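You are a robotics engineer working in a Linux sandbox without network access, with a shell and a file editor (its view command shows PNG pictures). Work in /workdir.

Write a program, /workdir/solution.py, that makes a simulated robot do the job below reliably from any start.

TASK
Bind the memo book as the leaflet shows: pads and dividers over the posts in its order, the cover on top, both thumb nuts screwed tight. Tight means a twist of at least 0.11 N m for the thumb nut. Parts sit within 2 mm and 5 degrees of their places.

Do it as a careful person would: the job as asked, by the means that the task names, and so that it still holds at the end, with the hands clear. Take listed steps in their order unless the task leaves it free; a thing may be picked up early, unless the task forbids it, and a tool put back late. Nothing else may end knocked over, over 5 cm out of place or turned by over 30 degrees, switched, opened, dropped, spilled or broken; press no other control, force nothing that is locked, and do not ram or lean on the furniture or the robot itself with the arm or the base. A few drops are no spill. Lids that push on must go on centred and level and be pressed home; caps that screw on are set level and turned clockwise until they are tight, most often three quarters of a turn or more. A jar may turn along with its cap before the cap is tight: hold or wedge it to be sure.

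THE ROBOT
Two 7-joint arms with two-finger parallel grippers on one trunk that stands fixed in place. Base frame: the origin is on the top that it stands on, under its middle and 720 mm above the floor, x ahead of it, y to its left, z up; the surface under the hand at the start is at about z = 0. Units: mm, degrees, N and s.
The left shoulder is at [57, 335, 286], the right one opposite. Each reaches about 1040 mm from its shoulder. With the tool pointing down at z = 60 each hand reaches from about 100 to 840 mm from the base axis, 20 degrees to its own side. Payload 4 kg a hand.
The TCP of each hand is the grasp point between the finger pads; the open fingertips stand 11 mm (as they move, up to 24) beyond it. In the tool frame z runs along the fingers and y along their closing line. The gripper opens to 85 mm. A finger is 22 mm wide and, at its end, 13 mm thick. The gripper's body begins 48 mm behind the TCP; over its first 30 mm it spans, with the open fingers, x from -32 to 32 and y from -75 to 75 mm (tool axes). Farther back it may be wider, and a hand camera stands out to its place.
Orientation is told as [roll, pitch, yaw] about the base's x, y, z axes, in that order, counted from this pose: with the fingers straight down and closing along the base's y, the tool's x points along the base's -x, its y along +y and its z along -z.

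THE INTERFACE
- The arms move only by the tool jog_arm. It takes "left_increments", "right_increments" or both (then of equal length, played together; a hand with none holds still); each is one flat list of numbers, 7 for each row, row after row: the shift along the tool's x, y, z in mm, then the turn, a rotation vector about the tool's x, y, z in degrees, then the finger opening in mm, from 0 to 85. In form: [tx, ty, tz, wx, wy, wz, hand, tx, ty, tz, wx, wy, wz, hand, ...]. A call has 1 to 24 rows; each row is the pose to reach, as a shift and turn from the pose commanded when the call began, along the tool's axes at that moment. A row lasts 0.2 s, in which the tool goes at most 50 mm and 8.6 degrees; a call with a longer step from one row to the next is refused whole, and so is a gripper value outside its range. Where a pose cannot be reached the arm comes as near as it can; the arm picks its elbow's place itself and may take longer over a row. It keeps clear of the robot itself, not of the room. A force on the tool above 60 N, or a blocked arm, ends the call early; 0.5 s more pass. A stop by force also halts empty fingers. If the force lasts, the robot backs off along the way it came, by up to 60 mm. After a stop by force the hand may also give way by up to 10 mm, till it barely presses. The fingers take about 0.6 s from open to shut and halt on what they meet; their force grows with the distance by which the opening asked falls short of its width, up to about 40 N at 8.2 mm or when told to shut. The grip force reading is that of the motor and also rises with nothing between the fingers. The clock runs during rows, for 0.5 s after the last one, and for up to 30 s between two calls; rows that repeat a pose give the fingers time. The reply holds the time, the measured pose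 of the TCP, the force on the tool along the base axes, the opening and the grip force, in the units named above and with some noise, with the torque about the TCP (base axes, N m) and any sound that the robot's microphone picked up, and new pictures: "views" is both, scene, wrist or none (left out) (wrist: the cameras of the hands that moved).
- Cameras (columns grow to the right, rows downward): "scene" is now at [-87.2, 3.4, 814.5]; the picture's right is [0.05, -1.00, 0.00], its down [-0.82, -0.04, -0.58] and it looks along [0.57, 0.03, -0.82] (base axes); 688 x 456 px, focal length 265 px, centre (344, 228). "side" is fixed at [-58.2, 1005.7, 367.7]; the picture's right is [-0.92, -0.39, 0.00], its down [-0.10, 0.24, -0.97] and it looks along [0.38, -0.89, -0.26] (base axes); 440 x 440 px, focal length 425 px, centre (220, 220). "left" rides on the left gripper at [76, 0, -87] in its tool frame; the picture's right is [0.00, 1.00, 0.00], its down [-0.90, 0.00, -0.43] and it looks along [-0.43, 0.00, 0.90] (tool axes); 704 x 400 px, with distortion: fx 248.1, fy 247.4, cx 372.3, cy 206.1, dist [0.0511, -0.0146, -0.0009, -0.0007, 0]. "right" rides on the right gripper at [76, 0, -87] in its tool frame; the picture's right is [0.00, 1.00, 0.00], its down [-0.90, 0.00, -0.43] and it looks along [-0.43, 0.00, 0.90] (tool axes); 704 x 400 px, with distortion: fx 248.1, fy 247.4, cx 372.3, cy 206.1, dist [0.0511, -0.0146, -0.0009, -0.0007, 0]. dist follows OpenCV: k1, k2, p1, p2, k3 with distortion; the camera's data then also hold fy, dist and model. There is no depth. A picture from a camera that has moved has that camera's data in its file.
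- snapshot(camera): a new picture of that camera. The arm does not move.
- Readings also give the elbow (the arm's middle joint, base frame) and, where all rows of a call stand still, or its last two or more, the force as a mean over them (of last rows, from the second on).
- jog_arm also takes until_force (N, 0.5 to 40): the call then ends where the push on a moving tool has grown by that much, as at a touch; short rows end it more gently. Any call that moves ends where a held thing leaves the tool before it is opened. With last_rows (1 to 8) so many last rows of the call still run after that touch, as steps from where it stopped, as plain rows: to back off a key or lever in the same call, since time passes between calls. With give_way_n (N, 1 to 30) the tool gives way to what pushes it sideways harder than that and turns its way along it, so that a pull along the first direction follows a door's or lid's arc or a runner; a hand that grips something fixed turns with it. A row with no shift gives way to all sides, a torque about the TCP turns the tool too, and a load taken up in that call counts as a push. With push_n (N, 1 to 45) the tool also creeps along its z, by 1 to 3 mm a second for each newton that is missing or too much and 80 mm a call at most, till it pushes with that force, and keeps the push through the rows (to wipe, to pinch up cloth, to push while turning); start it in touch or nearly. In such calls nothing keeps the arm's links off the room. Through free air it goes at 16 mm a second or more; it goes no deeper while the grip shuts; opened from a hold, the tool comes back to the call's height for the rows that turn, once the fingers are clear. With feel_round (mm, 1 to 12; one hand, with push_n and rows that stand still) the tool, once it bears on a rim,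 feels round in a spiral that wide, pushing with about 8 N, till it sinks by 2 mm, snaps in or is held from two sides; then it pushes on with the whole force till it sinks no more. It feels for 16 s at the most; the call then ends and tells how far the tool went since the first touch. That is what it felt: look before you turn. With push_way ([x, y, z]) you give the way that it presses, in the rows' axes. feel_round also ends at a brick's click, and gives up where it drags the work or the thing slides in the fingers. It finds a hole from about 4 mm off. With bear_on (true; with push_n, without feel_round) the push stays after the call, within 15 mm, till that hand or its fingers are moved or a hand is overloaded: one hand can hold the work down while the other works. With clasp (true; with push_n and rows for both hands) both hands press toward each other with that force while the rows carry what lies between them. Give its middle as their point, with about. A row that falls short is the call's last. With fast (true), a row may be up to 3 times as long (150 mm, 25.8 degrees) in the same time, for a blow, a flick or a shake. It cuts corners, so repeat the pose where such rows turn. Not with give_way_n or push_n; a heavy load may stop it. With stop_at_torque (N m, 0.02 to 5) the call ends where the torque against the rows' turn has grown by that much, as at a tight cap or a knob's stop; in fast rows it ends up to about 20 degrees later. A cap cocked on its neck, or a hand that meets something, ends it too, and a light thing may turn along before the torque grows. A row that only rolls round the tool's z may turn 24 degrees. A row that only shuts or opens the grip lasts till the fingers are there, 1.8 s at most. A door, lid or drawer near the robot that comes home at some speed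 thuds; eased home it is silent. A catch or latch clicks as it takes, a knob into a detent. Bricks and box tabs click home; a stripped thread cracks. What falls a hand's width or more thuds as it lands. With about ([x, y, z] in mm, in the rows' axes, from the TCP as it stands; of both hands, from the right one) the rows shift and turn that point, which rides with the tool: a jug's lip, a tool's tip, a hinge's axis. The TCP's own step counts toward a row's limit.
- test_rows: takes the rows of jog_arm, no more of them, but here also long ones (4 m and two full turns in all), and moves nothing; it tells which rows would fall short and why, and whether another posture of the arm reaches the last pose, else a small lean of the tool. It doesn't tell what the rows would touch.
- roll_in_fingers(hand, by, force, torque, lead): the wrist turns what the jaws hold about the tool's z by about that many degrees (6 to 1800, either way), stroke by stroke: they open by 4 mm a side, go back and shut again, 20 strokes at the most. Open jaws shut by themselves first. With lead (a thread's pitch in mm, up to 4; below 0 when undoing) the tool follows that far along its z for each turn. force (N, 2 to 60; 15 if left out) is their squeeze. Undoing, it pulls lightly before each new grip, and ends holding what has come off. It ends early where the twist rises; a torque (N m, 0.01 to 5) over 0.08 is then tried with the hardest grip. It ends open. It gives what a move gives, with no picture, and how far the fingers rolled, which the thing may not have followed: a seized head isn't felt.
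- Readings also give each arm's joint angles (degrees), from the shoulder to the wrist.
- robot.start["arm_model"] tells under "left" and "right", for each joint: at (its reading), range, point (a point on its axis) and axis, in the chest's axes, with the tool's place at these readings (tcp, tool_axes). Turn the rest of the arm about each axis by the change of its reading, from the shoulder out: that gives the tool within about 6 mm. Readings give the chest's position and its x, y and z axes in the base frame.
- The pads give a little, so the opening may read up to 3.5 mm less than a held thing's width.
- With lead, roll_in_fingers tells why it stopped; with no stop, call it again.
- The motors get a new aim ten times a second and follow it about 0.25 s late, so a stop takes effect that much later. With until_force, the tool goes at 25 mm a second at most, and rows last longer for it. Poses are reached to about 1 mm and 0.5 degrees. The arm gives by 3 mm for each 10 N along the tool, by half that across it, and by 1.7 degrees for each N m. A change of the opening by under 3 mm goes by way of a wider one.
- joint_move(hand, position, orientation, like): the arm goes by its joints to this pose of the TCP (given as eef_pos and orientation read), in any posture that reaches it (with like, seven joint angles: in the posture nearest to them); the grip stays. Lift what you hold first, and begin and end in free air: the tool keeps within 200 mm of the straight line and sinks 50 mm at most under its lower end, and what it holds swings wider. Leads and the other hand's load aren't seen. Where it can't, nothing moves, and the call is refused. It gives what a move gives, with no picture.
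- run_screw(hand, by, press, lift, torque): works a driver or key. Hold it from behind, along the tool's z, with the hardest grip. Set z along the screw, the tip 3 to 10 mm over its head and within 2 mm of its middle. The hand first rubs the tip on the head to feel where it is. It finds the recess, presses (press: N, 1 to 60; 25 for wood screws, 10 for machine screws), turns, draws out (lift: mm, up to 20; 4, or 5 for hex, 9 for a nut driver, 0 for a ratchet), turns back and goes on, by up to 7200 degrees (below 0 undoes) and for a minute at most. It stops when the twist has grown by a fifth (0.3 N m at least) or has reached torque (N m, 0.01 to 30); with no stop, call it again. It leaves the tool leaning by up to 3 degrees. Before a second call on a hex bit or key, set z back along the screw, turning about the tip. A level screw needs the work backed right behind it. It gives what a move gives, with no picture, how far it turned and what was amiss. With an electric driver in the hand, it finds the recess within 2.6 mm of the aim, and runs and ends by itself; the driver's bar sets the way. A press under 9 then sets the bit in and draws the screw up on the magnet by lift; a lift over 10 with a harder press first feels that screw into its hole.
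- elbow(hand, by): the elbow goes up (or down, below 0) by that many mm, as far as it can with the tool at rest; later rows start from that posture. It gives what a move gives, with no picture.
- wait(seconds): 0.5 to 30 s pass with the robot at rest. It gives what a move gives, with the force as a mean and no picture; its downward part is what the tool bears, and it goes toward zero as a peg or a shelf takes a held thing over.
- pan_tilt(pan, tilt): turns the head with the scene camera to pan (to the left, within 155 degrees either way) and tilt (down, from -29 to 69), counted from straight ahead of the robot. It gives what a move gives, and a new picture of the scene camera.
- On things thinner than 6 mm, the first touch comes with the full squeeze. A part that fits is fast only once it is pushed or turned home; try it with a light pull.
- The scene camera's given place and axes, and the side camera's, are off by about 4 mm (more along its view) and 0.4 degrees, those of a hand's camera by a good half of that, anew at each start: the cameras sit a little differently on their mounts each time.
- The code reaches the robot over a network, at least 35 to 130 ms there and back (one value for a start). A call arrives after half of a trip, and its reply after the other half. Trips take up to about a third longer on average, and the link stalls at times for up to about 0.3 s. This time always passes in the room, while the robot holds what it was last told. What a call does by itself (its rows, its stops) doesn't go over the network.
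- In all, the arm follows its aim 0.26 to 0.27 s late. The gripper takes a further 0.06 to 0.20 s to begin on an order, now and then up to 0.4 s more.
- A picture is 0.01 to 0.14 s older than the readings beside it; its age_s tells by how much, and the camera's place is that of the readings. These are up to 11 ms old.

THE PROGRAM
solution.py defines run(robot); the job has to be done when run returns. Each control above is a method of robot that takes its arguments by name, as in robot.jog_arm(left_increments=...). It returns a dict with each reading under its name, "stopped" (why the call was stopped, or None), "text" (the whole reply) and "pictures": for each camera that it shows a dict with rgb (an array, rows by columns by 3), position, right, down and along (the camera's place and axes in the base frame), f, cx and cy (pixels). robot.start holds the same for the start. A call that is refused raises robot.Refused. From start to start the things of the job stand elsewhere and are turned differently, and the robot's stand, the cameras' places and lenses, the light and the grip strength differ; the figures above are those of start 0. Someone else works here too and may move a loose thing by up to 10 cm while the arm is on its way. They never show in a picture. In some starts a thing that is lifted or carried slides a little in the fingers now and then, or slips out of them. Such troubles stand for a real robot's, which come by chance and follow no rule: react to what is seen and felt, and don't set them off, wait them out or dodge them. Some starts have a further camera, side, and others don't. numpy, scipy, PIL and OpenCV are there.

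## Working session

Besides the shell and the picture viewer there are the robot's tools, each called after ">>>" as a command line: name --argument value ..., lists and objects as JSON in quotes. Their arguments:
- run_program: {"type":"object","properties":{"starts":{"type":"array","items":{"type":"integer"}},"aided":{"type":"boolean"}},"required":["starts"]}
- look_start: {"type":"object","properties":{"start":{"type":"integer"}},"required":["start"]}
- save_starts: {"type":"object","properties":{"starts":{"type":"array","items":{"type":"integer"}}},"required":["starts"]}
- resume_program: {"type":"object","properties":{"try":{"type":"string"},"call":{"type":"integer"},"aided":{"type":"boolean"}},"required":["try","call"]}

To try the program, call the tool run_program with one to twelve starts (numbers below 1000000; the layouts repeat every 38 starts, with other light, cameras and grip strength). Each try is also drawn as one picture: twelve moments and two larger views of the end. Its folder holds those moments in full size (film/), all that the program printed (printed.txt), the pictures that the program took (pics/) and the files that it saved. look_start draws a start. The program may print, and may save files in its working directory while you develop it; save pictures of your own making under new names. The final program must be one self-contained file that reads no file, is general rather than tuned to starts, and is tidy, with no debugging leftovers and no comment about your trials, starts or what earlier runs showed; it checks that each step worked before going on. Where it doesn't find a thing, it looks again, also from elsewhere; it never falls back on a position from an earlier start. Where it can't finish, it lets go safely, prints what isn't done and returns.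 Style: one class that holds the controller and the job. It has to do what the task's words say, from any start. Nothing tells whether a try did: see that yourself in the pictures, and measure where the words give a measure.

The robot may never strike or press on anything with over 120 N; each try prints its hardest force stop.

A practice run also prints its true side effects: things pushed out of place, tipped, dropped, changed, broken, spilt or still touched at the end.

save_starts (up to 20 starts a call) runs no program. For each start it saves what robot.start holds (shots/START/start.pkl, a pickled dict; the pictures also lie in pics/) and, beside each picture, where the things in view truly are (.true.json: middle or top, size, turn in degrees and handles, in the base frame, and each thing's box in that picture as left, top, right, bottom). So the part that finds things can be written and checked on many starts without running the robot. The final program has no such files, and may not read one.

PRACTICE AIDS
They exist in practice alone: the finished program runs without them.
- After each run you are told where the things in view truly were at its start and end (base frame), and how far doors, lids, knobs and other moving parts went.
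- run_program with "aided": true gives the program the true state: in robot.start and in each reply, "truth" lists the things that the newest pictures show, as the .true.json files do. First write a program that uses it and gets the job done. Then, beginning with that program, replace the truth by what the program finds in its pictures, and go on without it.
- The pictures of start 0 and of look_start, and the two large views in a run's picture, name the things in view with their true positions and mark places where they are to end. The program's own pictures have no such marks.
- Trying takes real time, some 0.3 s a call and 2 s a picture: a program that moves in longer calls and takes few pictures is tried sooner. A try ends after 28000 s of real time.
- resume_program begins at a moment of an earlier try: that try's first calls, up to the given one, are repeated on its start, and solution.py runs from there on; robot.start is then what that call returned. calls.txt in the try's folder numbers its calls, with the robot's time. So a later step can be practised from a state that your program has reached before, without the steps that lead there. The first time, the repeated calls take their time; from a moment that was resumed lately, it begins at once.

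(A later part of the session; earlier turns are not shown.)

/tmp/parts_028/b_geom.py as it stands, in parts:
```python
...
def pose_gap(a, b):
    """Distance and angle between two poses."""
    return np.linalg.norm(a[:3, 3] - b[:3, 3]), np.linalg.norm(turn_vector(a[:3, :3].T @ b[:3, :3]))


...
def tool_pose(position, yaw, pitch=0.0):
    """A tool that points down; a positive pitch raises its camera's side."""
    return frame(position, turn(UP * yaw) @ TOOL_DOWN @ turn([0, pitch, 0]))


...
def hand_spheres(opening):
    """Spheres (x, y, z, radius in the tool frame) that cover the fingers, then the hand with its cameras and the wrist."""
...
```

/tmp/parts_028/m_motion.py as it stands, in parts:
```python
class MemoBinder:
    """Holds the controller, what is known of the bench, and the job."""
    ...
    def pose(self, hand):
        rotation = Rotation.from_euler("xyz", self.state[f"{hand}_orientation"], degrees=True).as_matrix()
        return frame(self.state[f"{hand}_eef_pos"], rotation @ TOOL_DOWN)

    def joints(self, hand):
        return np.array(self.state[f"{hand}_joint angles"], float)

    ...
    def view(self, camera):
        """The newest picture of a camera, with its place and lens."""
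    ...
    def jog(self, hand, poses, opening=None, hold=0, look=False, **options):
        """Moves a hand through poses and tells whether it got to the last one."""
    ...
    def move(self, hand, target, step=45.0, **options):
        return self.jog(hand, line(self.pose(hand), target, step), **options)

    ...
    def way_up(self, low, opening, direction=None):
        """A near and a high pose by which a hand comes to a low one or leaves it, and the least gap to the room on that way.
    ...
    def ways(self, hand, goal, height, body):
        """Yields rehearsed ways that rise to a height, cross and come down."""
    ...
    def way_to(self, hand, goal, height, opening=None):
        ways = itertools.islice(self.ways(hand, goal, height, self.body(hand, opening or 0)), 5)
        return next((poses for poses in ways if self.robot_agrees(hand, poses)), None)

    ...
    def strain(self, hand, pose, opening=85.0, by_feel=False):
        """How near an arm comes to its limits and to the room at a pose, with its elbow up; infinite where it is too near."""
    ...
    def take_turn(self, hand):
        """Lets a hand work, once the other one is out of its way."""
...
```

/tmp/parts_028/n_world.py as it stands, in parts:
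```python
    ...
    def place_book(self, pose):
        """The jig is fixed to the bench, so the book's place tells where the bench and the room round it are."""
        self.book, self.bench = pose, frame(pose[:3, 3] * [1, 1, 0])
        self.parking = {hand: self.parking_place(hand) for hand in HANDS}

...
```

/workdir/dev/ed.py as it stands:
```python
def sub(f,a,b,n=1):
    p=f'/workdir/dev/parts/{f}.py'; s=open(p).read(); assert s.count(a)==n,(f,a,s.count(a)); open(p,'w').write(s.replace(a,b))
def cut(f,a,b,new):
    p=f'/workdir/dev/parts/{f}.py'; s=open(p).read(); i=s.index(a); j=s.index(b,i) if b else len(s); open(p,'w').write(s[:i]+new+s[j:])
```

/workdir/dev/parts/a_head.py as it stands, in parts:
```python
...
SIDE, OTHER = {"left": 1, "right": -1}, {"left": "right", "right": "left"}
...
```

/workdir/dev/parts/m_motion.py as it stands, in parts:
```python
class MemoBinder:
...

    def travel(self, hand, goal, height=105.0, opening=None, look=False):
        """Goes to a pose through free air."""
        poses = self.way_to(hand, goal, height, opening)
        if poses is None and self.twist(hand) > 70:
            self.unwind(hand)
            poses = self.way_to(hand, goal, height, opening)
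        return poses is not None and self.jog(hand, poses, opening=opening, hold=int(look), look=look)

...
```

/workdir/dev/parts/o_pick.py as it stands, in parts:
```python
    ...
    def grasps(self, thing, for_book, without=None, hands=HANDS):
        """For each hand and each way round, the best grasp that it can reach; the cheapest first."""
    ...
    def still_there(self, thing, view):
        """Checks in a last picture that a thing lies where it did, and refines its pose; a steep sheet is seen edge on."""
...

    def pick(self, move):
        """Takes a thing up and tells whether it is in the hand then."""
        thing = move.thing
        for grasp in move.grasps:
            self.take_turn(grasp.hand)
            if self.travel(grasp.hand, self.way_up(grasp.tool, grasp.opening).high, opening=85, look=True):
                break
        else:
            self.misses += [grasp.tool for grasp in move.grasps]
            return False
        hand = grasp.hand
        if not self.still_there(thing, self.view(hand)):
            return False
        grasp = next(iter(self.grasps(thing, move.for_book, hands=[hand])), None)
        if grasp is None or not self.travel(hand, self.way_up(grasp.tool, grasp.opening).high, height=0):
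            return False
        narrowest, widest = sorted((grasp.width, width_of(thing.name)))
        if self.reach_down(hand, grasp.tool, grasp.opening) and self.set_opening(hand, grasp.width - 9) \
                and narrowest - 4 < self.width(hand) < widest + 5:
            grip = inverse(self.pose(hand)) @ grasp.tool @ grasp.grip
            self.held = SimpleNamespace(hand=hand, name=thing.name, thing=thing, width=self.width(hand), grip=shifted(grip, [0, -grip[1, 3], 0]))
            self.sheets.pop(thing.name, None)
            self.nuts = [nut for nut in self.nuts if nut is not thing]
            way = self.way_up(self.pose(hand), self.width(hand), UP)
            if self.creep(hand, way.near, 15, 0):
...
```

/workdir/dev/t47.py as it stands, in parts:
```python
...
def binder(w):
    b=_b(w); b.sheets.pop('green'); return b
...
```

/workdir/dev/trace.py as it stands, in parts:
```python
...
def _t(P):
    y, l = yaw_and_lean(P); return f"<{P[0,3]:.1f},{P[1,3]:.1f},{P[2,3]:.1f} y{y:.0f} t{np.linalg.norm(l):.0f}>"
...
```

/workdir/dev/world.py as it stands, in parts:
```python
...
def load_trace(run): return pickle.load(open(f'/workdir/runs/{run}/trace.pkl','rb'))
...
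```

```bash
cd /workdir; cat dev/parts/p_job.py; cat dev/parts/n_world.py; cat dev/world.py
```

```text
    # ----------------------------------------------------------------------------------------------------- binding

    def ready_for_book(self):
        held = self.held
        return self.strain_at_book(held.hand, held.name, held.grip, held.width, self.ground_at_book(), slack=1.5) < np.inf

    def slide_down(self, seat):
        """Lowers the held sheet over the posts, easing it sideways where it rubs; tells whether it is on them."""
        hand = self.held.hand
        for _ in range(3):
            before = self.held_bottom()
            if before > POST_TOP - 5:
                self.creep(hand, shifted(self.pose(hand), UP * (max(seat, POST_TOP - 7) - before)), 4.5, 20)
            if self.held_bottom() < POST_TOP - 5:
                self.creep(hand, shifted(self.pose(hand), UP * (seat - self.held_bottom())), 4.5, 4)
            if self.held_bottom() < seat + 1.5 or self.held_bottom() > before - 0.7:
                break
            self.move(hand, shifted(self.pose(hand), np.clip(0.25 * self.force(hand), -0.7, 0.7) * [1, 1, 0]))
        return self.held_bottom() < max(seat + 1.5, POST_TOP - 7)

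    def thread(self):
        """Puts the held sheet over the posts and tells whether it lies in its place then."""
        held = self.held

        def tool_at(bottom):
            return self.on_posts(held.name, bottom) @ inverse(held.grip)

        for x, y in ((0, 0), (0, 0), (1.6, 0), (-1.6, 0), (0, 1.6), (0, -1.6)):
            if not self.carry(tool_at(POST_TOP + 20)) or not self.ready_for_book():
                break
            self.align(held.hand, shifted(tool_at(POST_TOP + 3.5), [x, y, 0]))
            if self.slide_down(self.seat_for(held.name, held.grip, held.width, self.ground_at_book())):
                self.let_go()
                return self.lies_bound(held.hand, held.name, slipped=False)
            self.move(held.hand, shifted(self.pose(held.hand), UP * 15), 5)
        if self.held is not None:
            self.set_down()
            return False
        return self.over_book(self.last_places[held.name], 200, 140) and self.lies_bound(held.hand, held.name, slipped=True)

    def looks_at_book(self, hand):
        """Yields pictures of the book, from another side each time."""
        yaw = 90 if np.sin(np.radians(yaw_and_lean(self.pose(hand))[0])) > 0 else -90
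        for turned, distance in ((0, 185), (90, 200), (-90, 230)):
            yield from self.look_at(hand, self.book[:3, 3] + UP * self.stack_top(), distance, (0,), yaw + turned)

    def feel_height(self, hand, spot, expected, force):
        """Presses the shut fingertips on a spot of the book and tells how high that lies."""
        self.set_opening(hand, 0)
        place, yaw = apply(self.book, [*spot, 0]) * [1, 1, 0], yaw_and_lean(self.pose(hand))[0]
        for turned, pitch in itertools.product((0, 180), (0, 12, -12)):
            tool = tool_pose(place + UP * (expected + 11 * abs(np.sin(np.radians(pitch)))), yaw + turned, pitch) @ frame((0, 0, -fingertip(0)))
            above = shifted(tool, UP * (POST_TOP + 18 - expected))
            if self.reachable(hand, tool, 0) and self.travel(hand, above):
                self.align(hand, above)
                self.creep(hand, shifted(tool, -UP * 4), force, 12)
                height = expected + self.pose(hand)[2, 3] - tool[2, 3]
                self.move(hand, above, 15)
                return height
        return np.inf

    def seen_on_posts(self, hand, name, slipped):
        """A picture that shows a sheet with both posts through it, and how far it is from its place then."""
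        home = self.on_posts(name, self.stack_top())
        for view in self.looks_at_book(hand):
            fit = fit_sheet([view], name, [shifted(home, UP * z) for z in (0, 6, 14)], (), (2, 2, 5, 4, 4, 2), (9, 5, 2.5, 2.5))
            fit = fit if slipped else in_any_light([view], fit, home)
            off = step_between(home, fit.pose)
            if fit.score > (0.7 if slipped else 0.6) and np.linalg.norm(off[:2]) < 3.5 and abs(off[5]) < 4:
                return SimpleNamespace(view=view, flat=off[2] < 2 and np.linalg.norm(off[3:5]) < 3)
        return None

    def lies_bound(self, hand, name, slipped):
        """Checks that a sheet lies flat on the stack with both posts through it, and presses it home if it hangs high."""
        seen, top = self.seen_on_posts(hand, name, slipped), self.stack_top() + SHEET_SIZE[name][2]
        if seen and not seen.flat:
            seen = self.feel_height(hand, (0, HOLES[0, 1] - 4), top, 10) < top + 2 and self.seen_on_posts(hand, name, slipped)
        if seen:
            self.bound.append(name)
            self.measure_posts(seen.view)
        return bool(seen)

    def nut_tool(self, post, spot, bottom):
        """The tool pose that holds the nut upright over a spot of the book, with its underside at a height."""
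        tool = self.screwing_pose(self.held.hand, post, 0)
        return shifted(tool, apply(self.book, [*spot, bottom - BOOK_FACE + NUT_HEIGHT / 2]) - (tool @ self.held.grip)[:3, 3])

    def gauge_nut(self, post):
        """Stands the held nut on the cover to learn how deep it sits in the fingers; a picture only tells its direction."""
        held, top, spot = self.held, self.stack_top(), (HOLES[post, 0] / 4, -8)
        self.align(held.hand, self.nut_tool(post, spot, POST_TOP + 10))
        if not self.creep(held.hand, self.nut_tool(post, spot, top - 6), 3, 13):
            ray = (held.grip - self.mounts[held.hand])[:3, 3]
            held.grip = shifted(held.grip, ray / ray[2] * np.clip(self.held_bottom() - top, -6, 6))
        self.move(held.hand, self.nut_tool(post, spot, POST_TOP + 8), 10)

    def start_nut(self):
        """Sets the held nut level on a free post and turns it on; tells whether it stays there."""
        held, post = self.held, self.free_post()
        for aside in ((0, 0), (0, 0), (2, 0), (-2, 0), (0, 2), (0, -2)):
            if not self.carry(self.nut_tool(post, HOLES[post], POST_TOP + 16)):
                break
            self.gauge_nut(post)
            self.align(held.hand, self.nut_tool(post, HOLES[post] + aside, POST_TOP + 3))
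            self.creep(held.hand, shifted(self.pose(held.hand), -UP * 11), 3, 20)
            self.jog(held.hand, [self.pose(held.hand)], hold=5, push_n=4)
            if self.width(held.hand) > held.width - 4.5 and self.held_bottom() < POST_TOP - 1.3:
                self.held = None
                self.roll(held.hand, 360)
                return self.sits_on_post(held.hand, post)
            self.move(held.hand, shifted(self.pose(held.hand), UP * 15), 5)
        if self.held is not None:
            self.set_down()
        return False

    def roll(self, hand, by):
        """Turns the nut between a hand's fingers clockwise and tells whether it took the full twist."""
        reply = self.call("roll_in_fingers", hand=hand, by=by, force=15, torque=TIGHTEN_TO, lead=THREAD_PITCH)
        self.opening[hand] = 34.0
        return "rose to the torque" in (reply["stopped"] or "")

    def sits_on_post(self, hand, post):
        self.move(hand, shifted(self.pose(hand), UP * 30), 10)
        home = self.on_post(post, self.stack_top() + 2)
        for view in self.looks_at_book(hand):
            pose = fit_outline([view], NUT_OUTLINE, home, (1.5, 1.5, 3, 0, 0, 0), (7, 4, 2.5), "brass")
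            if support([view], NUT_OUTLINE, pose, "brass").rim > 0.5 and pose_gap(pose, home)[0] < 6:
                self.started.append(post)
                return True
        return False

    def tighten(self, post):
        """Turns the nut on a post till it takes the full twist, and tells whether it did."""
        height = self.stack_top() + 5.5 + fingertip(2 * NUT_RADIUS)
        for hand in sorted(HANDS, key=lambda hand: hand != self.active):
            tool = self.screwing_pose(hand, post, height)
            if self.reachable(hand, tool, 40):
                self.take_turn(hand)
                if self.travel(hand, shifted(tool, UP * 28), opening=34):
                    took = any(self.align(hand, tool_pose(tool[:3, 3], yaw_and_lean(self.pose(hand))[0])) and self.roll(hand, 720)
                               for _ in range(6))
                    self.move(hand, shifted(self.pose(hand), UP * 30), 10, opening=34)
                    return took
        return False

    def holds_tight(self, post):
        """Checks that a nut still takes the full twist, and that it bears on the cover."""
        top = self.stack_top() + NUT_HEIGHT
        return self.tighten(post) and self.feel_height(self.active, HOLES[post], top, 3) < top + 1.0

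    def bring(self, name, fit_on):
        """Fetches a thing, clearing the way to it, till fit_on has put it in its place."""
        for _ in range(14):
            move = self.prepare_move(name)
            if move.push:
                self.shove(move.thing, move.push)
            elif self.pick(move):
                if not (move.for_book and self.ready_for_book()):
                    self.set_down()
                elif fit_on():
                    return
        raise RuntimeError(f"the {title(name)} could not be put on")

    # ----------------------------------------------------------------------------------------------------- the job

    def get_to_know_the_bench(self):
        """Finds the book, the leaflet and the parts, and returns the sheets in the order in which they go on."""
        self.find_the_book()
        views, order, measured = [], None, False
        for hand in self.hands_by_reach(self.book[:3, 3])[::-1]:
            measured |= self.calibrate(hand, (0.7, 0.7, 0, 0, 0, 0.5) if measured else (9, 9, 0, 0, 0, 3))
            order = order or self.read_leaflet()
            views += self.survey_views(hand)
        if not measured:
            raise RuntimeError("the posts could not be measured")
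        self.take_in(views, self.bench[:3, 3], 480)
        self.sweep(self.all_found)
        return [*order, "cover"]

    def bind_book(self):
        for name in self.get_to_know_the_bench():
            self.bring(name, self.thread)
        for _ in HOLES:
            self.bring("nut", self.start_nut)
            self.tighten(self.started[-1])
        self.tight = [post for post in self.started if self.holds_tight(post)]

    def run(self):
        trouble = "a nut did not come tight"
        try:
            self.bind_book()
        except RuntimeError as error:
            trouble = str(error)
        if self.held is not None:
            self.set_down()
        for hand in HANDS:
            self.park(hand)
        left = [title(name) for name in SHEET_SIZE if name not in self.bound] + ["thumb nut"] * (len(HOLES) - len(self.tight))
        print(f"Not done: {trouble}. Still to be bound or tightened: {', '.join(left)}." if left
              else f"The book is bound in the leaflet's order, and both nuts took {TIGHTEN_TO} N m.")


def run(robot):
    MemoBinder(robot).run()

    # ---------------------------------------------------------------------------------------- what is on the bench

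    def stack_top(self):
        return BOOK_FACE + sum(SHEET_SIZE[name][2] for name in self.bound)

    def on_post(self, post, bottom):
        """The pose of a nut on a post, with its underside at a height."""
        return self.book @ frame((*HOLES[post], bottom - BOOK_FACE + NUT_HEIGHT / 2))

    def on_posts(self, name, bottom):
        """The pose of a sheet on the posts, with its underside at a height."""
        return self.book @ frame((0, 0, bottom - BOOK_FACE + SHEET_SIZE[name][2] / 2))

    def book_boxes(self):
        """Boxes for the back cover with what is bound on it, its tabs and its nuts."""
        top = self.stack_top()
        tabs = [box(self.book @ frame((65.5, TAB_PLACE[name], top / 2 - BOOK_FACE)), (13, 18, top)) for name in self.bound if name in DIVIDERS]
        return [box(self.book @ frame((0, 0, top / 2 - BOOK_FACE)), (120, 58, top)), *tabs,
                *(box(self.on_post(post, top), (22, 22, 26)) for post in self.started)]

    def loose_things(self):
        return [*self.sheets.values(), *self.nuts]

    def solids(self, but=(), book=True):
        """Boxes for all that lies on the table."""
        posts = [box(self.book @ frame((*hole, POST_TOP / 2 - BOOK_FACE)), (5, 5, POST_TOP)) for hole in HOLES]
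        things = [thing for thing in self.boards + self.loose_things() if not any(thing is other for other in but)]
        return jig_boxes(self.book) + (posts + self.book_boxes() if book else []) + [solid for thing in things for solid in boxes_of(thing)]

    def off_the_bench(self, points):
        x, y, _ = np.moveaxis(apply(inverse(self.bench), points), -1, 0)
        return (x < -350) | (x > 440) | (y < -620) | (y > 515)

    def over_book(self, points, length=128, width=66):
        return (np.abs(apply(inverse(self.book), points)[..., :2]) < [length / 2, width / 2]).all(-1)

    def take_in(self, views, place, radius):
        """Updates what is known of the loose things and the boards round a place."""
        at_book = radius < 300 and self.over_book(place, 150, 110)
        centre = np.r_[place[:2], max(place[2], self.stack_top() + 4) if at_book else 15.0]
        names, cover = [name for name in SHEET_SIZE if name not in self.bound], self.cards() + self.book_boxes()

        def skip(points):
            return self.off_the_bench(points) | (self.over_book(points) & (not at_book))

        known = list(self.sheets.values())
        sightings = find_sheets(views, names, known, centre, radius, cover, skip)
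        self.sheets = name_sheets(merge_sightings(known, sightings, views, centre, radius, cover), names)
        cover += [sheet_box(sheet) for sheet in self.sheets.values()]
        self.track_boards(views, centre, radius, cover)
        self.track_nuts(views, centre, radius, cover)

    def track_boards(self, views, centre, radius, cover):
        for name, size, yaw, count in (("rest", REST_SIZE, 0, 2), ("nut board", NUT_BOARD_SIZE, 90, 1)):
            known = [board for board in self.boards if board.name == name]
            for board in known:
                if box_distance(centre, box(board.pose, size)) < radius:
                    score, pose = fit_slab(views_of(views, board.pose[:3, 3], 4) or views, size, board.pose, cover)
                    board.pose = pose if score > 0.5 else board.pose
            if len(known) < count and radius > 300:
                around = (centre, radius) if name == "rest" else (apply(self.bench, [110, 0, 0]), 130)
                found = [pose for score, pose in find_slabs(views, size, yaw, *around, count, cover) if score > 0.35]
                self.boards += [SimpleNamespace(name=name, pose=pose) for pose in found
                                if all(pose_gap(pose, board.pose)[0] > 120 for board in known)]

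    def track_nuts(self, views, centre, radius, cover):
        def levels(foot):
            return {0.0, float(height_at(height_map(self.solids(but=self.nuts), foot, 2), foot))}

        top = self.book[:3, 3] * [1, 1, 0] + UP * self.stack_top()
        found = find_nuts(views, centre * [1, 1, 0], radius, cover, lambda points: self.off_the_bench(points) | self.over_book(points), levels)
        if "cover" in self.bound and np.abs(top - centre)[:2].max() < radius:
            found += find_nuts(views, top, 80, cover, lambda points: ~self.over_book(points, 140, 78), lambda foot: [top[2]])
        for nut in self.nuts:
            place = nut.pose[:3, 3]
            if np.abs(place - centre)[:2].max() < radius - 20 and len(seen_values(views, place[None], lambda view: view.light, cover)):
                nut.score *= 0.6
        kept = [nut for nut in self.nuts if nut.score > 0.35 and all(pose_gap(nut.pose, new.pose)[0] > 18 for new in found)]
        self.nuts = sorted(kept + found, key=lambda nut: -nut.score)[:len(HOLES) - len(self.started)]

    # ---------------------------------------------------------------------------------------------- looking round

    def place_book(self, pose):
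        """The jig is fixed to the bench, so the book's place tells where the bench and the room round it are."""
        self.book, self.bench = pose, frame(pose[:3, 3] * [1, 1, 0])
        self.parking = {hand: self.parking_place(hand) for hand in HANDS}

    def find_the_book(self):
        for pan in (0, -40, 40, None):
            book = find_book([self.view(camera) for camera in ("scene", *HANDS)])
            if book.score > 0.45:
                return self.place_book(book.pose)
            if pan is not None:
                for hand in HANDS:
                    self.park(hand)
                self.call("pan_tilt", pan=pan, tilt=58)
        raise RuntimeError("the back cover with the posts was not found")

    def calibrate(self, hand, leeway):
        """Measures the book and the camera's place on a hand together; tells whether that worked."""
        now = yaw_and_lean(self.pose(hand))[0]
        for yaws in ((90, -90), (180, 0), (135, -45)):
            views = [view for yaw in sorted(yaws, key=lambda yaw: abs(wrap(yaw - now)))
                     for view in self.look_at(hand, self.book[:3, 3] + UP * 10, 185, (65, -65), yaw)]
            if not views:
                return False
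            fit = calibrate_on_book(views, self.book, leeway)
            if fit.score > 0.6:
                self.place_book(fit.book)
                self.mounts[hand] = fit.mount
                return True
        return False

    def read_leaflet(self):
        """Finds the leaflet and returns the pages in its order."""
        middle, evidence = apply(self.bench, [275, 0, 115]), 0
        for distance, yaw, aside in ((330, 0, 0), (400, 0, 60), (380, 30, -60), (380, -30, 0)):
            for view in self.look_with_either(middle + [0, aside, 0], distance, (0,), yaw):
                leaflet = find_leaflet(view, self.bench)
                if leaflet.score > 0.45:
                    self.leaflet, evidence = leaflet.pose, evidence + read_steps(view, leaflet.pose)
                    if order_of(evidence):
                        return order_of(evidence)
        raise RuntimeError("the leaflet could not be read")

    def survey_views(self, hand):
        """Pictures from high up of a hand's half of the bench."""
        side = SIDE[hand]
        spots = (((150, 300), 0), ((-40, 30), 180 - 90 * side), ((-110, 300), 180))
        return [view for (x, y), yaw in spots for view in self.look_at(hand, apply(self.bench, [x, y * side, 0]), 360, (0,), yaw)]

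    def all_found(self):
        return len(self.sheets) + len(self.bound) == len(SHEET_SIZE) and len(self.nuts) + len(self.started) == len(HOLES)

    def sweep(self, found):
        """Looks over the bench closely, part by part, till something is found."""
        spots = [(x, y * side) for side in (SIDE[self.active], -SIDE[self.active])
                 for x, y in ((-150, 70), (40, 110), (290, 330), (60, 360), (-170, 340))]
        for spot in spots:
            if found():
                return
            place = apply(self.bench, [*spot, 0])
            views = self.look_with_either(place, 290, (70, -70))
            if views:
                self.take_in(views, place, 220)

    def search(self, name):
        """Looks for a thing round the place where it last was, then all over the bench."""
        place = self.last_places.get(name)
        for turned in () if place is None else (0, 90):
            views = self.look_with_either(place * [1, 1, 0], 290, (70, -70), yaw_and_lean(self.pose(self.active))[0] + turned)
            for centre in (place * [1, 1, 0], self.book[:3, 3]) if views else ():
                if self.wanted(name) is None and np.linalg.norm((centre - place)[:2]) < 250:
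                    self.take_in(views, centre, 220)
            if self.wanted(name) is not None:
                return
        self.sweep(lambda: self.wanted(name) is not None)

    def wanted(self, name):
        if name == "nut":
            return max(self.nuts, key=lambda nut: (nut.pose[2, 2] > 0.7, nut.views is self.close_views, nut.score), default=None)
        return self.sheets.get(name)

    def inspect(self, thing, grasp, turned):
        """Takes a close look at a thing and at what lies round it, with the hand that is to take it."""
        place = thing.pose[:3, 3]
        yaw = (heading(thing.pose[:3, 0]) if grasp is None else yaw_and_lean(grasp.tool)[0]) + turned
        self.close_views = self.look_with_either(place, 200, (55, -55), yaw, first=grasp and grasp.hand)
        if self.close_views:
            self.take_in(self.close_views, place, 160)

    def measure_posts(self, view):
        """Follows the back cover, which has a little play in its jig."""
        posts = post_outline(self.stack_top() - BOOK_FACE)
        posts = posts[[not any(np.linalg.norm(point[:2] - HOLES[post]) < 9 for post in self.started) for point in posts]]
        pose = fit_outline([view], posts, self.book, (1, 1, 0, 0, 0, 0.5), (4, 2.5, 2.5))
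        if support([view], posts, pose).rim > 0.55 and pose_gap(pose, self.book)[0] < 2.5:
            self.book = self.book @ step_pose(0.7 * step_between(self.book, pose))
import sys,pickle,time; sys.path.insert(0,'/workdir/dev')
import glob
src=''.join(open(f).read() for f in sorted(glob.glob('/workdir/dev/parts/*.py')))
exec(compile(src,'sol','exec'))
tr=open('/workdir/dev/trace.py').read(); exec(tr[tr.index('def _p('):tr.index('def _trace(')]); _truth={}
np.set_printoptions(linewidth=200, suppress=True)
def load_trace(run): return pickle.load(open(f'/workdir/runs/{run}/trace.pkl','rb'))
def binder(w):
    b=MemoBinder.__new__(MemoBinder); vars(b).update({k:v for k,v in w.items() if k not in('t','wanted')}); b.close_views=[]; [setattr(a,'postures',{}) for a in b.arms.values()]; b.held=None; b.parking={h:b.parking_place(h) for h in HANDS}; b.opening=dict(left=85,right=85); b.last_places={}
    for t in b.loose_things(): t.views=b.close_views
    return b
def as_view(d):
    return prepare(SimpleNamespace(rgb=cv2.imdecode(d['png'],1),**{k:d[k] for k in('lens','camera','dist','tool','mount','opening','t','by','truth','held')}))
def save(name,rgb,scale=1):
    if scale!=1: rgb=cv2.resize(rgb,None,fx=scale,fy=scale,interpolation=cv2.INTER_CUBIC)
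    cv2.imwrite(f'/workdir/v/{name}.png',rgb[...,::-1] if rgb.ndim==3 else rgb)
def draw(im,view,outline,pose,col=(0,0,255),sc=1):
    for p in project(view,apply(pose,outline[:,:3])): cv2.circle(im,(int(round((p[0]*sc+(sc-1)/2)*16)),int(round((p[1]*sc+(sc-1)/2)*16))),12,col,-1,cv2.LINE_AA,4)
```

```bash
cd /workdir; awk '$1>=670 && $1<=800' runs/031_start275/log.txt | cut -c1-220 | head -70
```

```text
 670.2      fit purple(288.8,-20.3,35.8 y-90 t0.8) s0.00  err[-0.2  0.2  8.8]y0t1
 674.0      fit purple(289.3,-20.3,35.3 y-90 t1.5) s0.00  err[0.4 0.2 8.3]y0t2
 680.9      fit purple(289.0,-20.3,35.8 y-90 t0.7) s0.00  err[0.  0.2 8.8]y-0t1
 680.9    =lies_bound -> False 
 680.9   =thread -> False 
 680.9   search purple
 685.6    =take_in 2items [ 283.4 -113.1    0. ] 220 -> None blue(231.5,-158.8,4.5 y118 t1.1)s0.97 err[-0.5  0.2  0.5]y0t1 purple(266.1,-299.2,19.3 y-90 t0.4)s0.96 err[0.2 0.3 0.3]y0t0 nut(409.8,-121.0,7.6 y-0 t0.0)s0.91
 685.6   next move[purple(266.1,-299.2,19.3 y-90 t0.4) s0.96 book=True ['l0.8', 'l1.8', 'r5.7', 'r6.0'] grasp[l<266.0,-283.2,35.0 y90 t0> c0.8 u-16 p0 r-0 o69 b2.9]] 8.4s
 704.0   =take_in 2items [ 266.1 -299.2   19.3] 160 -> None blue(231.5,-159.0,4.5 y119 t0.9)s0.81 err[-0.5  0.   0.5]y1t1 purple(266.3,-299.1,19.3 y-90 t0.2)s0.97 err[0.3 0.4 0.3]y0t0
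 704.0   next move[purple(266.3,-299.1,19.3 y-90 t0.2) s0.97 book=True ['l0.5', 'l2.0', 'r5.7', 'r6.0'] grasp[l<266.2,-283.1,35.0 y90 t0> c0.5 u-16 p0 r-0 o69 b2.9]] 8.1s
 704.0   pick move[purple(266.3,-299.1,19.3 y-90 t0.2) s0.97 book=True ['l0.5', 'l2.0', 'r5.7', 'r6.0'] grasp[l<266.2,-283.1,35.0 y90 t0> c0.5 u-16 p0 r-0 o69 b2.9]]
 704.0    =travel left <266.2,-283.1,109.0 y90 t0> -> False <323.1,-262.2,116.7 y90 t15> F[-0.6  0.5 -0.5] w85.4 q[62. 46. -2. 74. -8. 46. 32.]
 724.0     fit purple(266.4,-299.3,19.5 y-90 t0.5) s0.93  err[0.5 0.2 0.4]y0t0
 724.0    =still_there purple(266.3,-299.3,19.3 y-90 t0.2) s0.97 view -> True  err[0.4 0.2 0.3]y0t0
 724.0    =travel left <266.2,-283.3,109.0 y90 t0> -> False <270.3,-279.4,108.5 y-90 t10> F[-0.4  0.3 -0.5] w85.4 q[  86.   54.   39.   69.  -43.   63. -133.]
 724.0   =pick -> False 
 724.0   next move[purple(266.3,-299.3,19.3 y-90 t0.2) s0.97 book=True ['l1.0', 'l1.6', 'r5.7', 'r6.0'] grasp[l<266.2,-283.3,35.0 y90 t0> c1.0 u-16 p-0 r-0 o69 b2.9]] 6.7s
 744.6   =take_in 2items [ 266.3 -299.3   19.3] 160 -> None blue(231.7,-159.3,4.5 y118 t0.5)s0.80 err[-0.3 -0.3  0.5]y0t0 purple(266.3,-299.2,19.1 y-90 t0.4)s0.96 err[0.4 0.3 0.1]y0t0
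 744.6   next move[purple(266.3,-299.2,19.1 y-90 t0.4) s0.96 book=True ['l0.5', 'l2.0', 'r5.7', 'r6.0'] grasp[l<266.2,-283.2,35.0 y90 t0> c0.5 u-16 p-0 r-0 o69 b2.9]] 6.8s
 744.6   pick move[purple(266.3,-299.2,19.1 y-90 t0.4) s0.96 book=True ['l0.5', 'l2.0', 'r5.7', 'r6.0'] grasp[l<266.2,-283.2,35.0 y90 t0> c0.5 u-16 p-0 r-0 o69 b2.9]]
 758.6    =travel left <266.2,-283.2,109.0 y90 t0> -> False <213.5,-261.8,116.3 y90 t15> F[ 0.6  0.2 -0.2] w85.4 q[68. 42. -8. 84.  2. 40. 14.]
 765.4     fit purple(266.7,-299.3,19.2 y-90 t0.5) s0.94  err[0.7 0.2 0.2]y0t1
 765.4    =still_there purple(266.4,-299.3,19.1 y-90 t0.3) s0.96 view -> True  err[0.5 0.2 0.1]y0t0
 765.4    =travel left <266.3,-283.3,109.0 y90 t0> -> False <271.5,-281.7,106.2 y-90 t10> F[ 0.8  0.1 -0.2] w85.4 q[  84.   53.   34.   69.  -39.   61. -136.]
 765.4   =pick -> False 
 765.4   next move[purple(266.4,-299.3,19.1 y-90 t0.3) s0.96 book=True ['l1.0', 'l1.6', 'r5.7', 'r6.0'] grasp[l<266.3,-283.3,35.0 y90 t0> c1.0 u-16 p-0 r0 o69 b2.9]] 7.4s
 787.4   =take_in 2items [ 266.4 -299.3   19.1] 160 -> None blue(231.7,-158.5,3.9 y118 t1.5)s0.82 err[-0.3  0.5 -0.1]y0t1 purple(266.3,-299.1,19.2 y-90 t0.4)s0.97 err[0.3 0.4 0.2]y0t0
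 787.4   next move[purple(266.3,-299.1,19.2 y-90 t0.4) s0.97 book=True ['l0.5', 'l2.0', 'r5.7', 'r6.0'] grasp[l<266.2,-283.1,35.0 y90 t0> c0.5 u-16 p0 r-0 o69 b2.9]] 6.1s
 787.4   pick move[purple(266.3,-299.1,19.2 y-90 t0.4) s0.97 book=True ['l0.5', 'l2.0', 'r5.7', 'r6.0'] grasp[l<266.2,-283.1,35.0 y90 t0> c0.5 u-16 p0 r-0 o69 b2.9]]
```

```bash
cd /workdir; export OMP_NUM_THREADS=1 OPENBLAS_NUM_THREADS=1; cat > dev/t46.py <<'E'
exec(open('/workdir/dev/t33.py').read())
views,worlds=load_trace('031_start275'); w=min(worlds,key=lambda w:abs(w['t']-704)); b=binder(w); b.place_book(b.book)
print(w['t'], b.joints('left'), b.joints('right'), _t(b.pose('left')), _t(b.pose('right')), b.parking['right'].place, b.parking['right'].yaw, b.parking['right'].joints.round())
goal=tool_pose((266.2,-283.1,109),90)
print(b.strain('left',goal))
MemoBinder.rehearse=why
list(b.ways('left',goal,105,hand_spheres(85)))
E
python dev/t46.py; grep -n "robot_agrees\|disagree" dev/trace.py
```

```text
704.0 [61.5 46.5 -2.  74.2 -7.6 46.  31.6] [  39.2    5.7   57.1  112.5   -5.4   64.3 -112.2] <323.1,-262.2,116.7 y90 t15> <372.0,-397.6,259.0 y48 t0> [ 372.5040029  -399.77733194  260.        ] 167.38247919889307 [-13.   5.   0. 111.  -0.  64.   0.]
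0.22254208636112385
  links [(172, 22), (120, 5)] [73. 56.  4. 53. -3. 71. 20.]
  links [(172, 22), (120, 5)] [73. 56.  4. 53. -3. 71. 20.]
  links [(172, 22), (121, -6)] [72. 56.  3. 53. -2. 71. 20.]
  links [(172, 22), (121, -6)] [72. 56.  3. 53. -2. 71. 20.]
  links [(172, 22), (123, -21)] [72. 56.  2. 53. -2. 71. 20.]
  links [(172, 22), (123, -21)] [72. 56.  2. 53. -2. 71. 20.]
75:_ra = MemoBinder.robot_agrees
80:    if 'would fall short' in t: L('disagree', _t(self.pose(hand)), _t(poses[-1]), t[:170])
82:MemoBinder.robot_agrees = _ra2
```

```bash
cd /workdir; export OMP_NUM_THREADS=1 OPENBLAS_NUM_THREADS=1; cat > /tmp/e1.py <<'E'
exec(open('/workdir/dev/ed.py').read())
sub('m_motion','''    def travel(self, hand, goal, height=105.0, opening=None, look=False):
        """Goes to a pose through free air."""
        poses = self.way_to(hand, goal, height, opening)
''','''    def give_room(self, hand):
        """Turns a parked hand to the very pose that the other one's plans count on; tells whether it moved."""
        goal = tool_pose(self.parking[hand].place, self.parking[hand].yaw)
        distance, angle = pose_gap(self.pose(hand), goal)
        poses = self.way_to(hand, goal, 0) if distance < 30 and angle > 20 else None
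        return poses is not None and self.jog(hand, poses)

    def travel(self, hand, goal, height=105.0, opening=None, look=False):
        """Goes to a pose through free air."""
        poses = self.way_to(hand, goal, height, opening)
        if poses is None and self.give_room(OTHER[hand]):
            poses = self.way_to(hand, goal, height, opening)
''',1)
cut('o_pick','''    def pick(self, move):''','''        narrowest, widest =''','''    def go_above(self, grasps, **options):
        """Brings a hand above the first of some grasps that it can get to, and returns that one."""
        for grasp in grasps:
            self.take_turn(grasp.hand)
            if self.travel(grasp.hand, self.way_up(grasp.tool, grasp.opening).high, **options):
                return grasp
            self.misses.append(grasp.tool)
        return None

    def pick(self, move):
        """Takes a thing up and tells whether it is in the hand then."""
        thing, grasp = move.thing, self.go_above(move.grasps, opening=85, look=True)
        if grasp is None or not self.still_there(thing, self.view(grasp.hand)):
            return False
        hand, grasp = grasp.hand, self.go_above(self.grasps(thing, move.for_book, hands=[grasp.hand]), height=0)
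        if grasp is None:
            return False
''')
E
python /tmp/e1.py; sed -n '/def go_above/,/def held_pose/p' dev/parts/o_pick.py; cat dev/ed.py; grep -n "def same_grasp" -A6 dev/parts/g_grasp.py; grep -n "misses" dev/parts/*.py
```

```text
    def go_above(self, grasps, **options):
        """Brings a hand above the first of some grasps that it can get to, and returns that one."""
        for grasp in grasps:
            self.take_turn(grasp.hand)
            if self.travel(grasp.hand, self.way_up(grasp.tool, grasp.opening).high, **options):
                return grasp
            self.misses.append(grasp.tool)
        return None

    def pick(self, move):
        """Takes a thing up and tells whether it is in the hand then."""
        thing, grasp = move.thing, self.go_above(move.grasps, opening=85, look=True)
        if grasp is None or not self.still_there(thing, self.view(grasp.hand)):
            return False
        hand, grasp = grasp.hand, self.go_above(self.grasps(thing, move.for_book, hands=[grasp.hand]), height=0)
        if grasp is None:
            return False
        narrowest, widest = sorted((grasp.width, width_of(thing.name)))
        if self.reach_down(hand, grasp.tool, grasp.opening) and self.set_opening(hand, grasp.width - 9) \
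                and narrowest - 4 < self.width(hand) < widest + 5:
            grip = inverse(self.pose(hand)) @ grasp.tool @ grasp.grip
            self.held = SimpleNamespace(hand=hand, name=thing.name, thing=thing, width=self.width(hand), grip=shifted(grip, [0, -grip[1, 3], 0]))
            self.sheets.pop(thing.name, None)
            self.nuts = [nut for nut in self.nuts if nut is not thing]
            way = self.way_up(self.pose(hand), self.width(hand), UP)
            if self.creep(hand, way.near, 15, 0):
                self.move(hand, way.high, 15, hold=1, look=True)
            if self.still_held():
                return True
        else:
            self.set_opening(hand, grasp.opening)
            self.withdraw(hand)
        self.misses.append(grasp.tool)
        return False

    def held_pose(self):
def sub(f,a,b,n=1):
    p=f'/workdir/dev/parts/{f}.py'; s=open(p).read(); assert s.count(a)==n,(f,a,s.count(a)); open(p,'w').write(s.replace(a,b))
def cut(f,a,b,new):
    p=f'/workdir/dev/parts/{f}.py'; s=open(p).read(); i=s.index(a); j=s.index(b,i) if b else len(s); open(p,'w').write(s[:i]+new+s[j:])
262:def same_grasp(first, second):
263-    return np.linalg.norm((first - second)[:3, 3]) < 11 and abs(first[:3, 1] @ second[:3, 1]) > 0.97
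264-
265-
266-def fit_held(view, name, guess):
267-    """A thing between the fingers, which may have slid or swung since it was last seen there."""
268-    if name == "nut":
dev/parts/m_motion.py:16:        self.held, self.last_places, self.misses = None, {}, []
dev/parts/o_pick.py:45:            plan.cost += 2.5 * sum(same_grasp(plan.tool, miss) for miss in self.misses)
dev/parts/o_pick.py:71:                cost = push.cost + extra + 2.5 * sum(same_grasp(tool, miss) for miss in self.misses) + 0.3 * (hand != self.active)
dev/parts/o_pick.py:163:        self.misses.append(push.tool)
dev/parts/o_pick.py:177:            self.misses.append(grasp.tool)
dev/parts/o_pick.py:203:        self.misses.append(grasp.tool)
```

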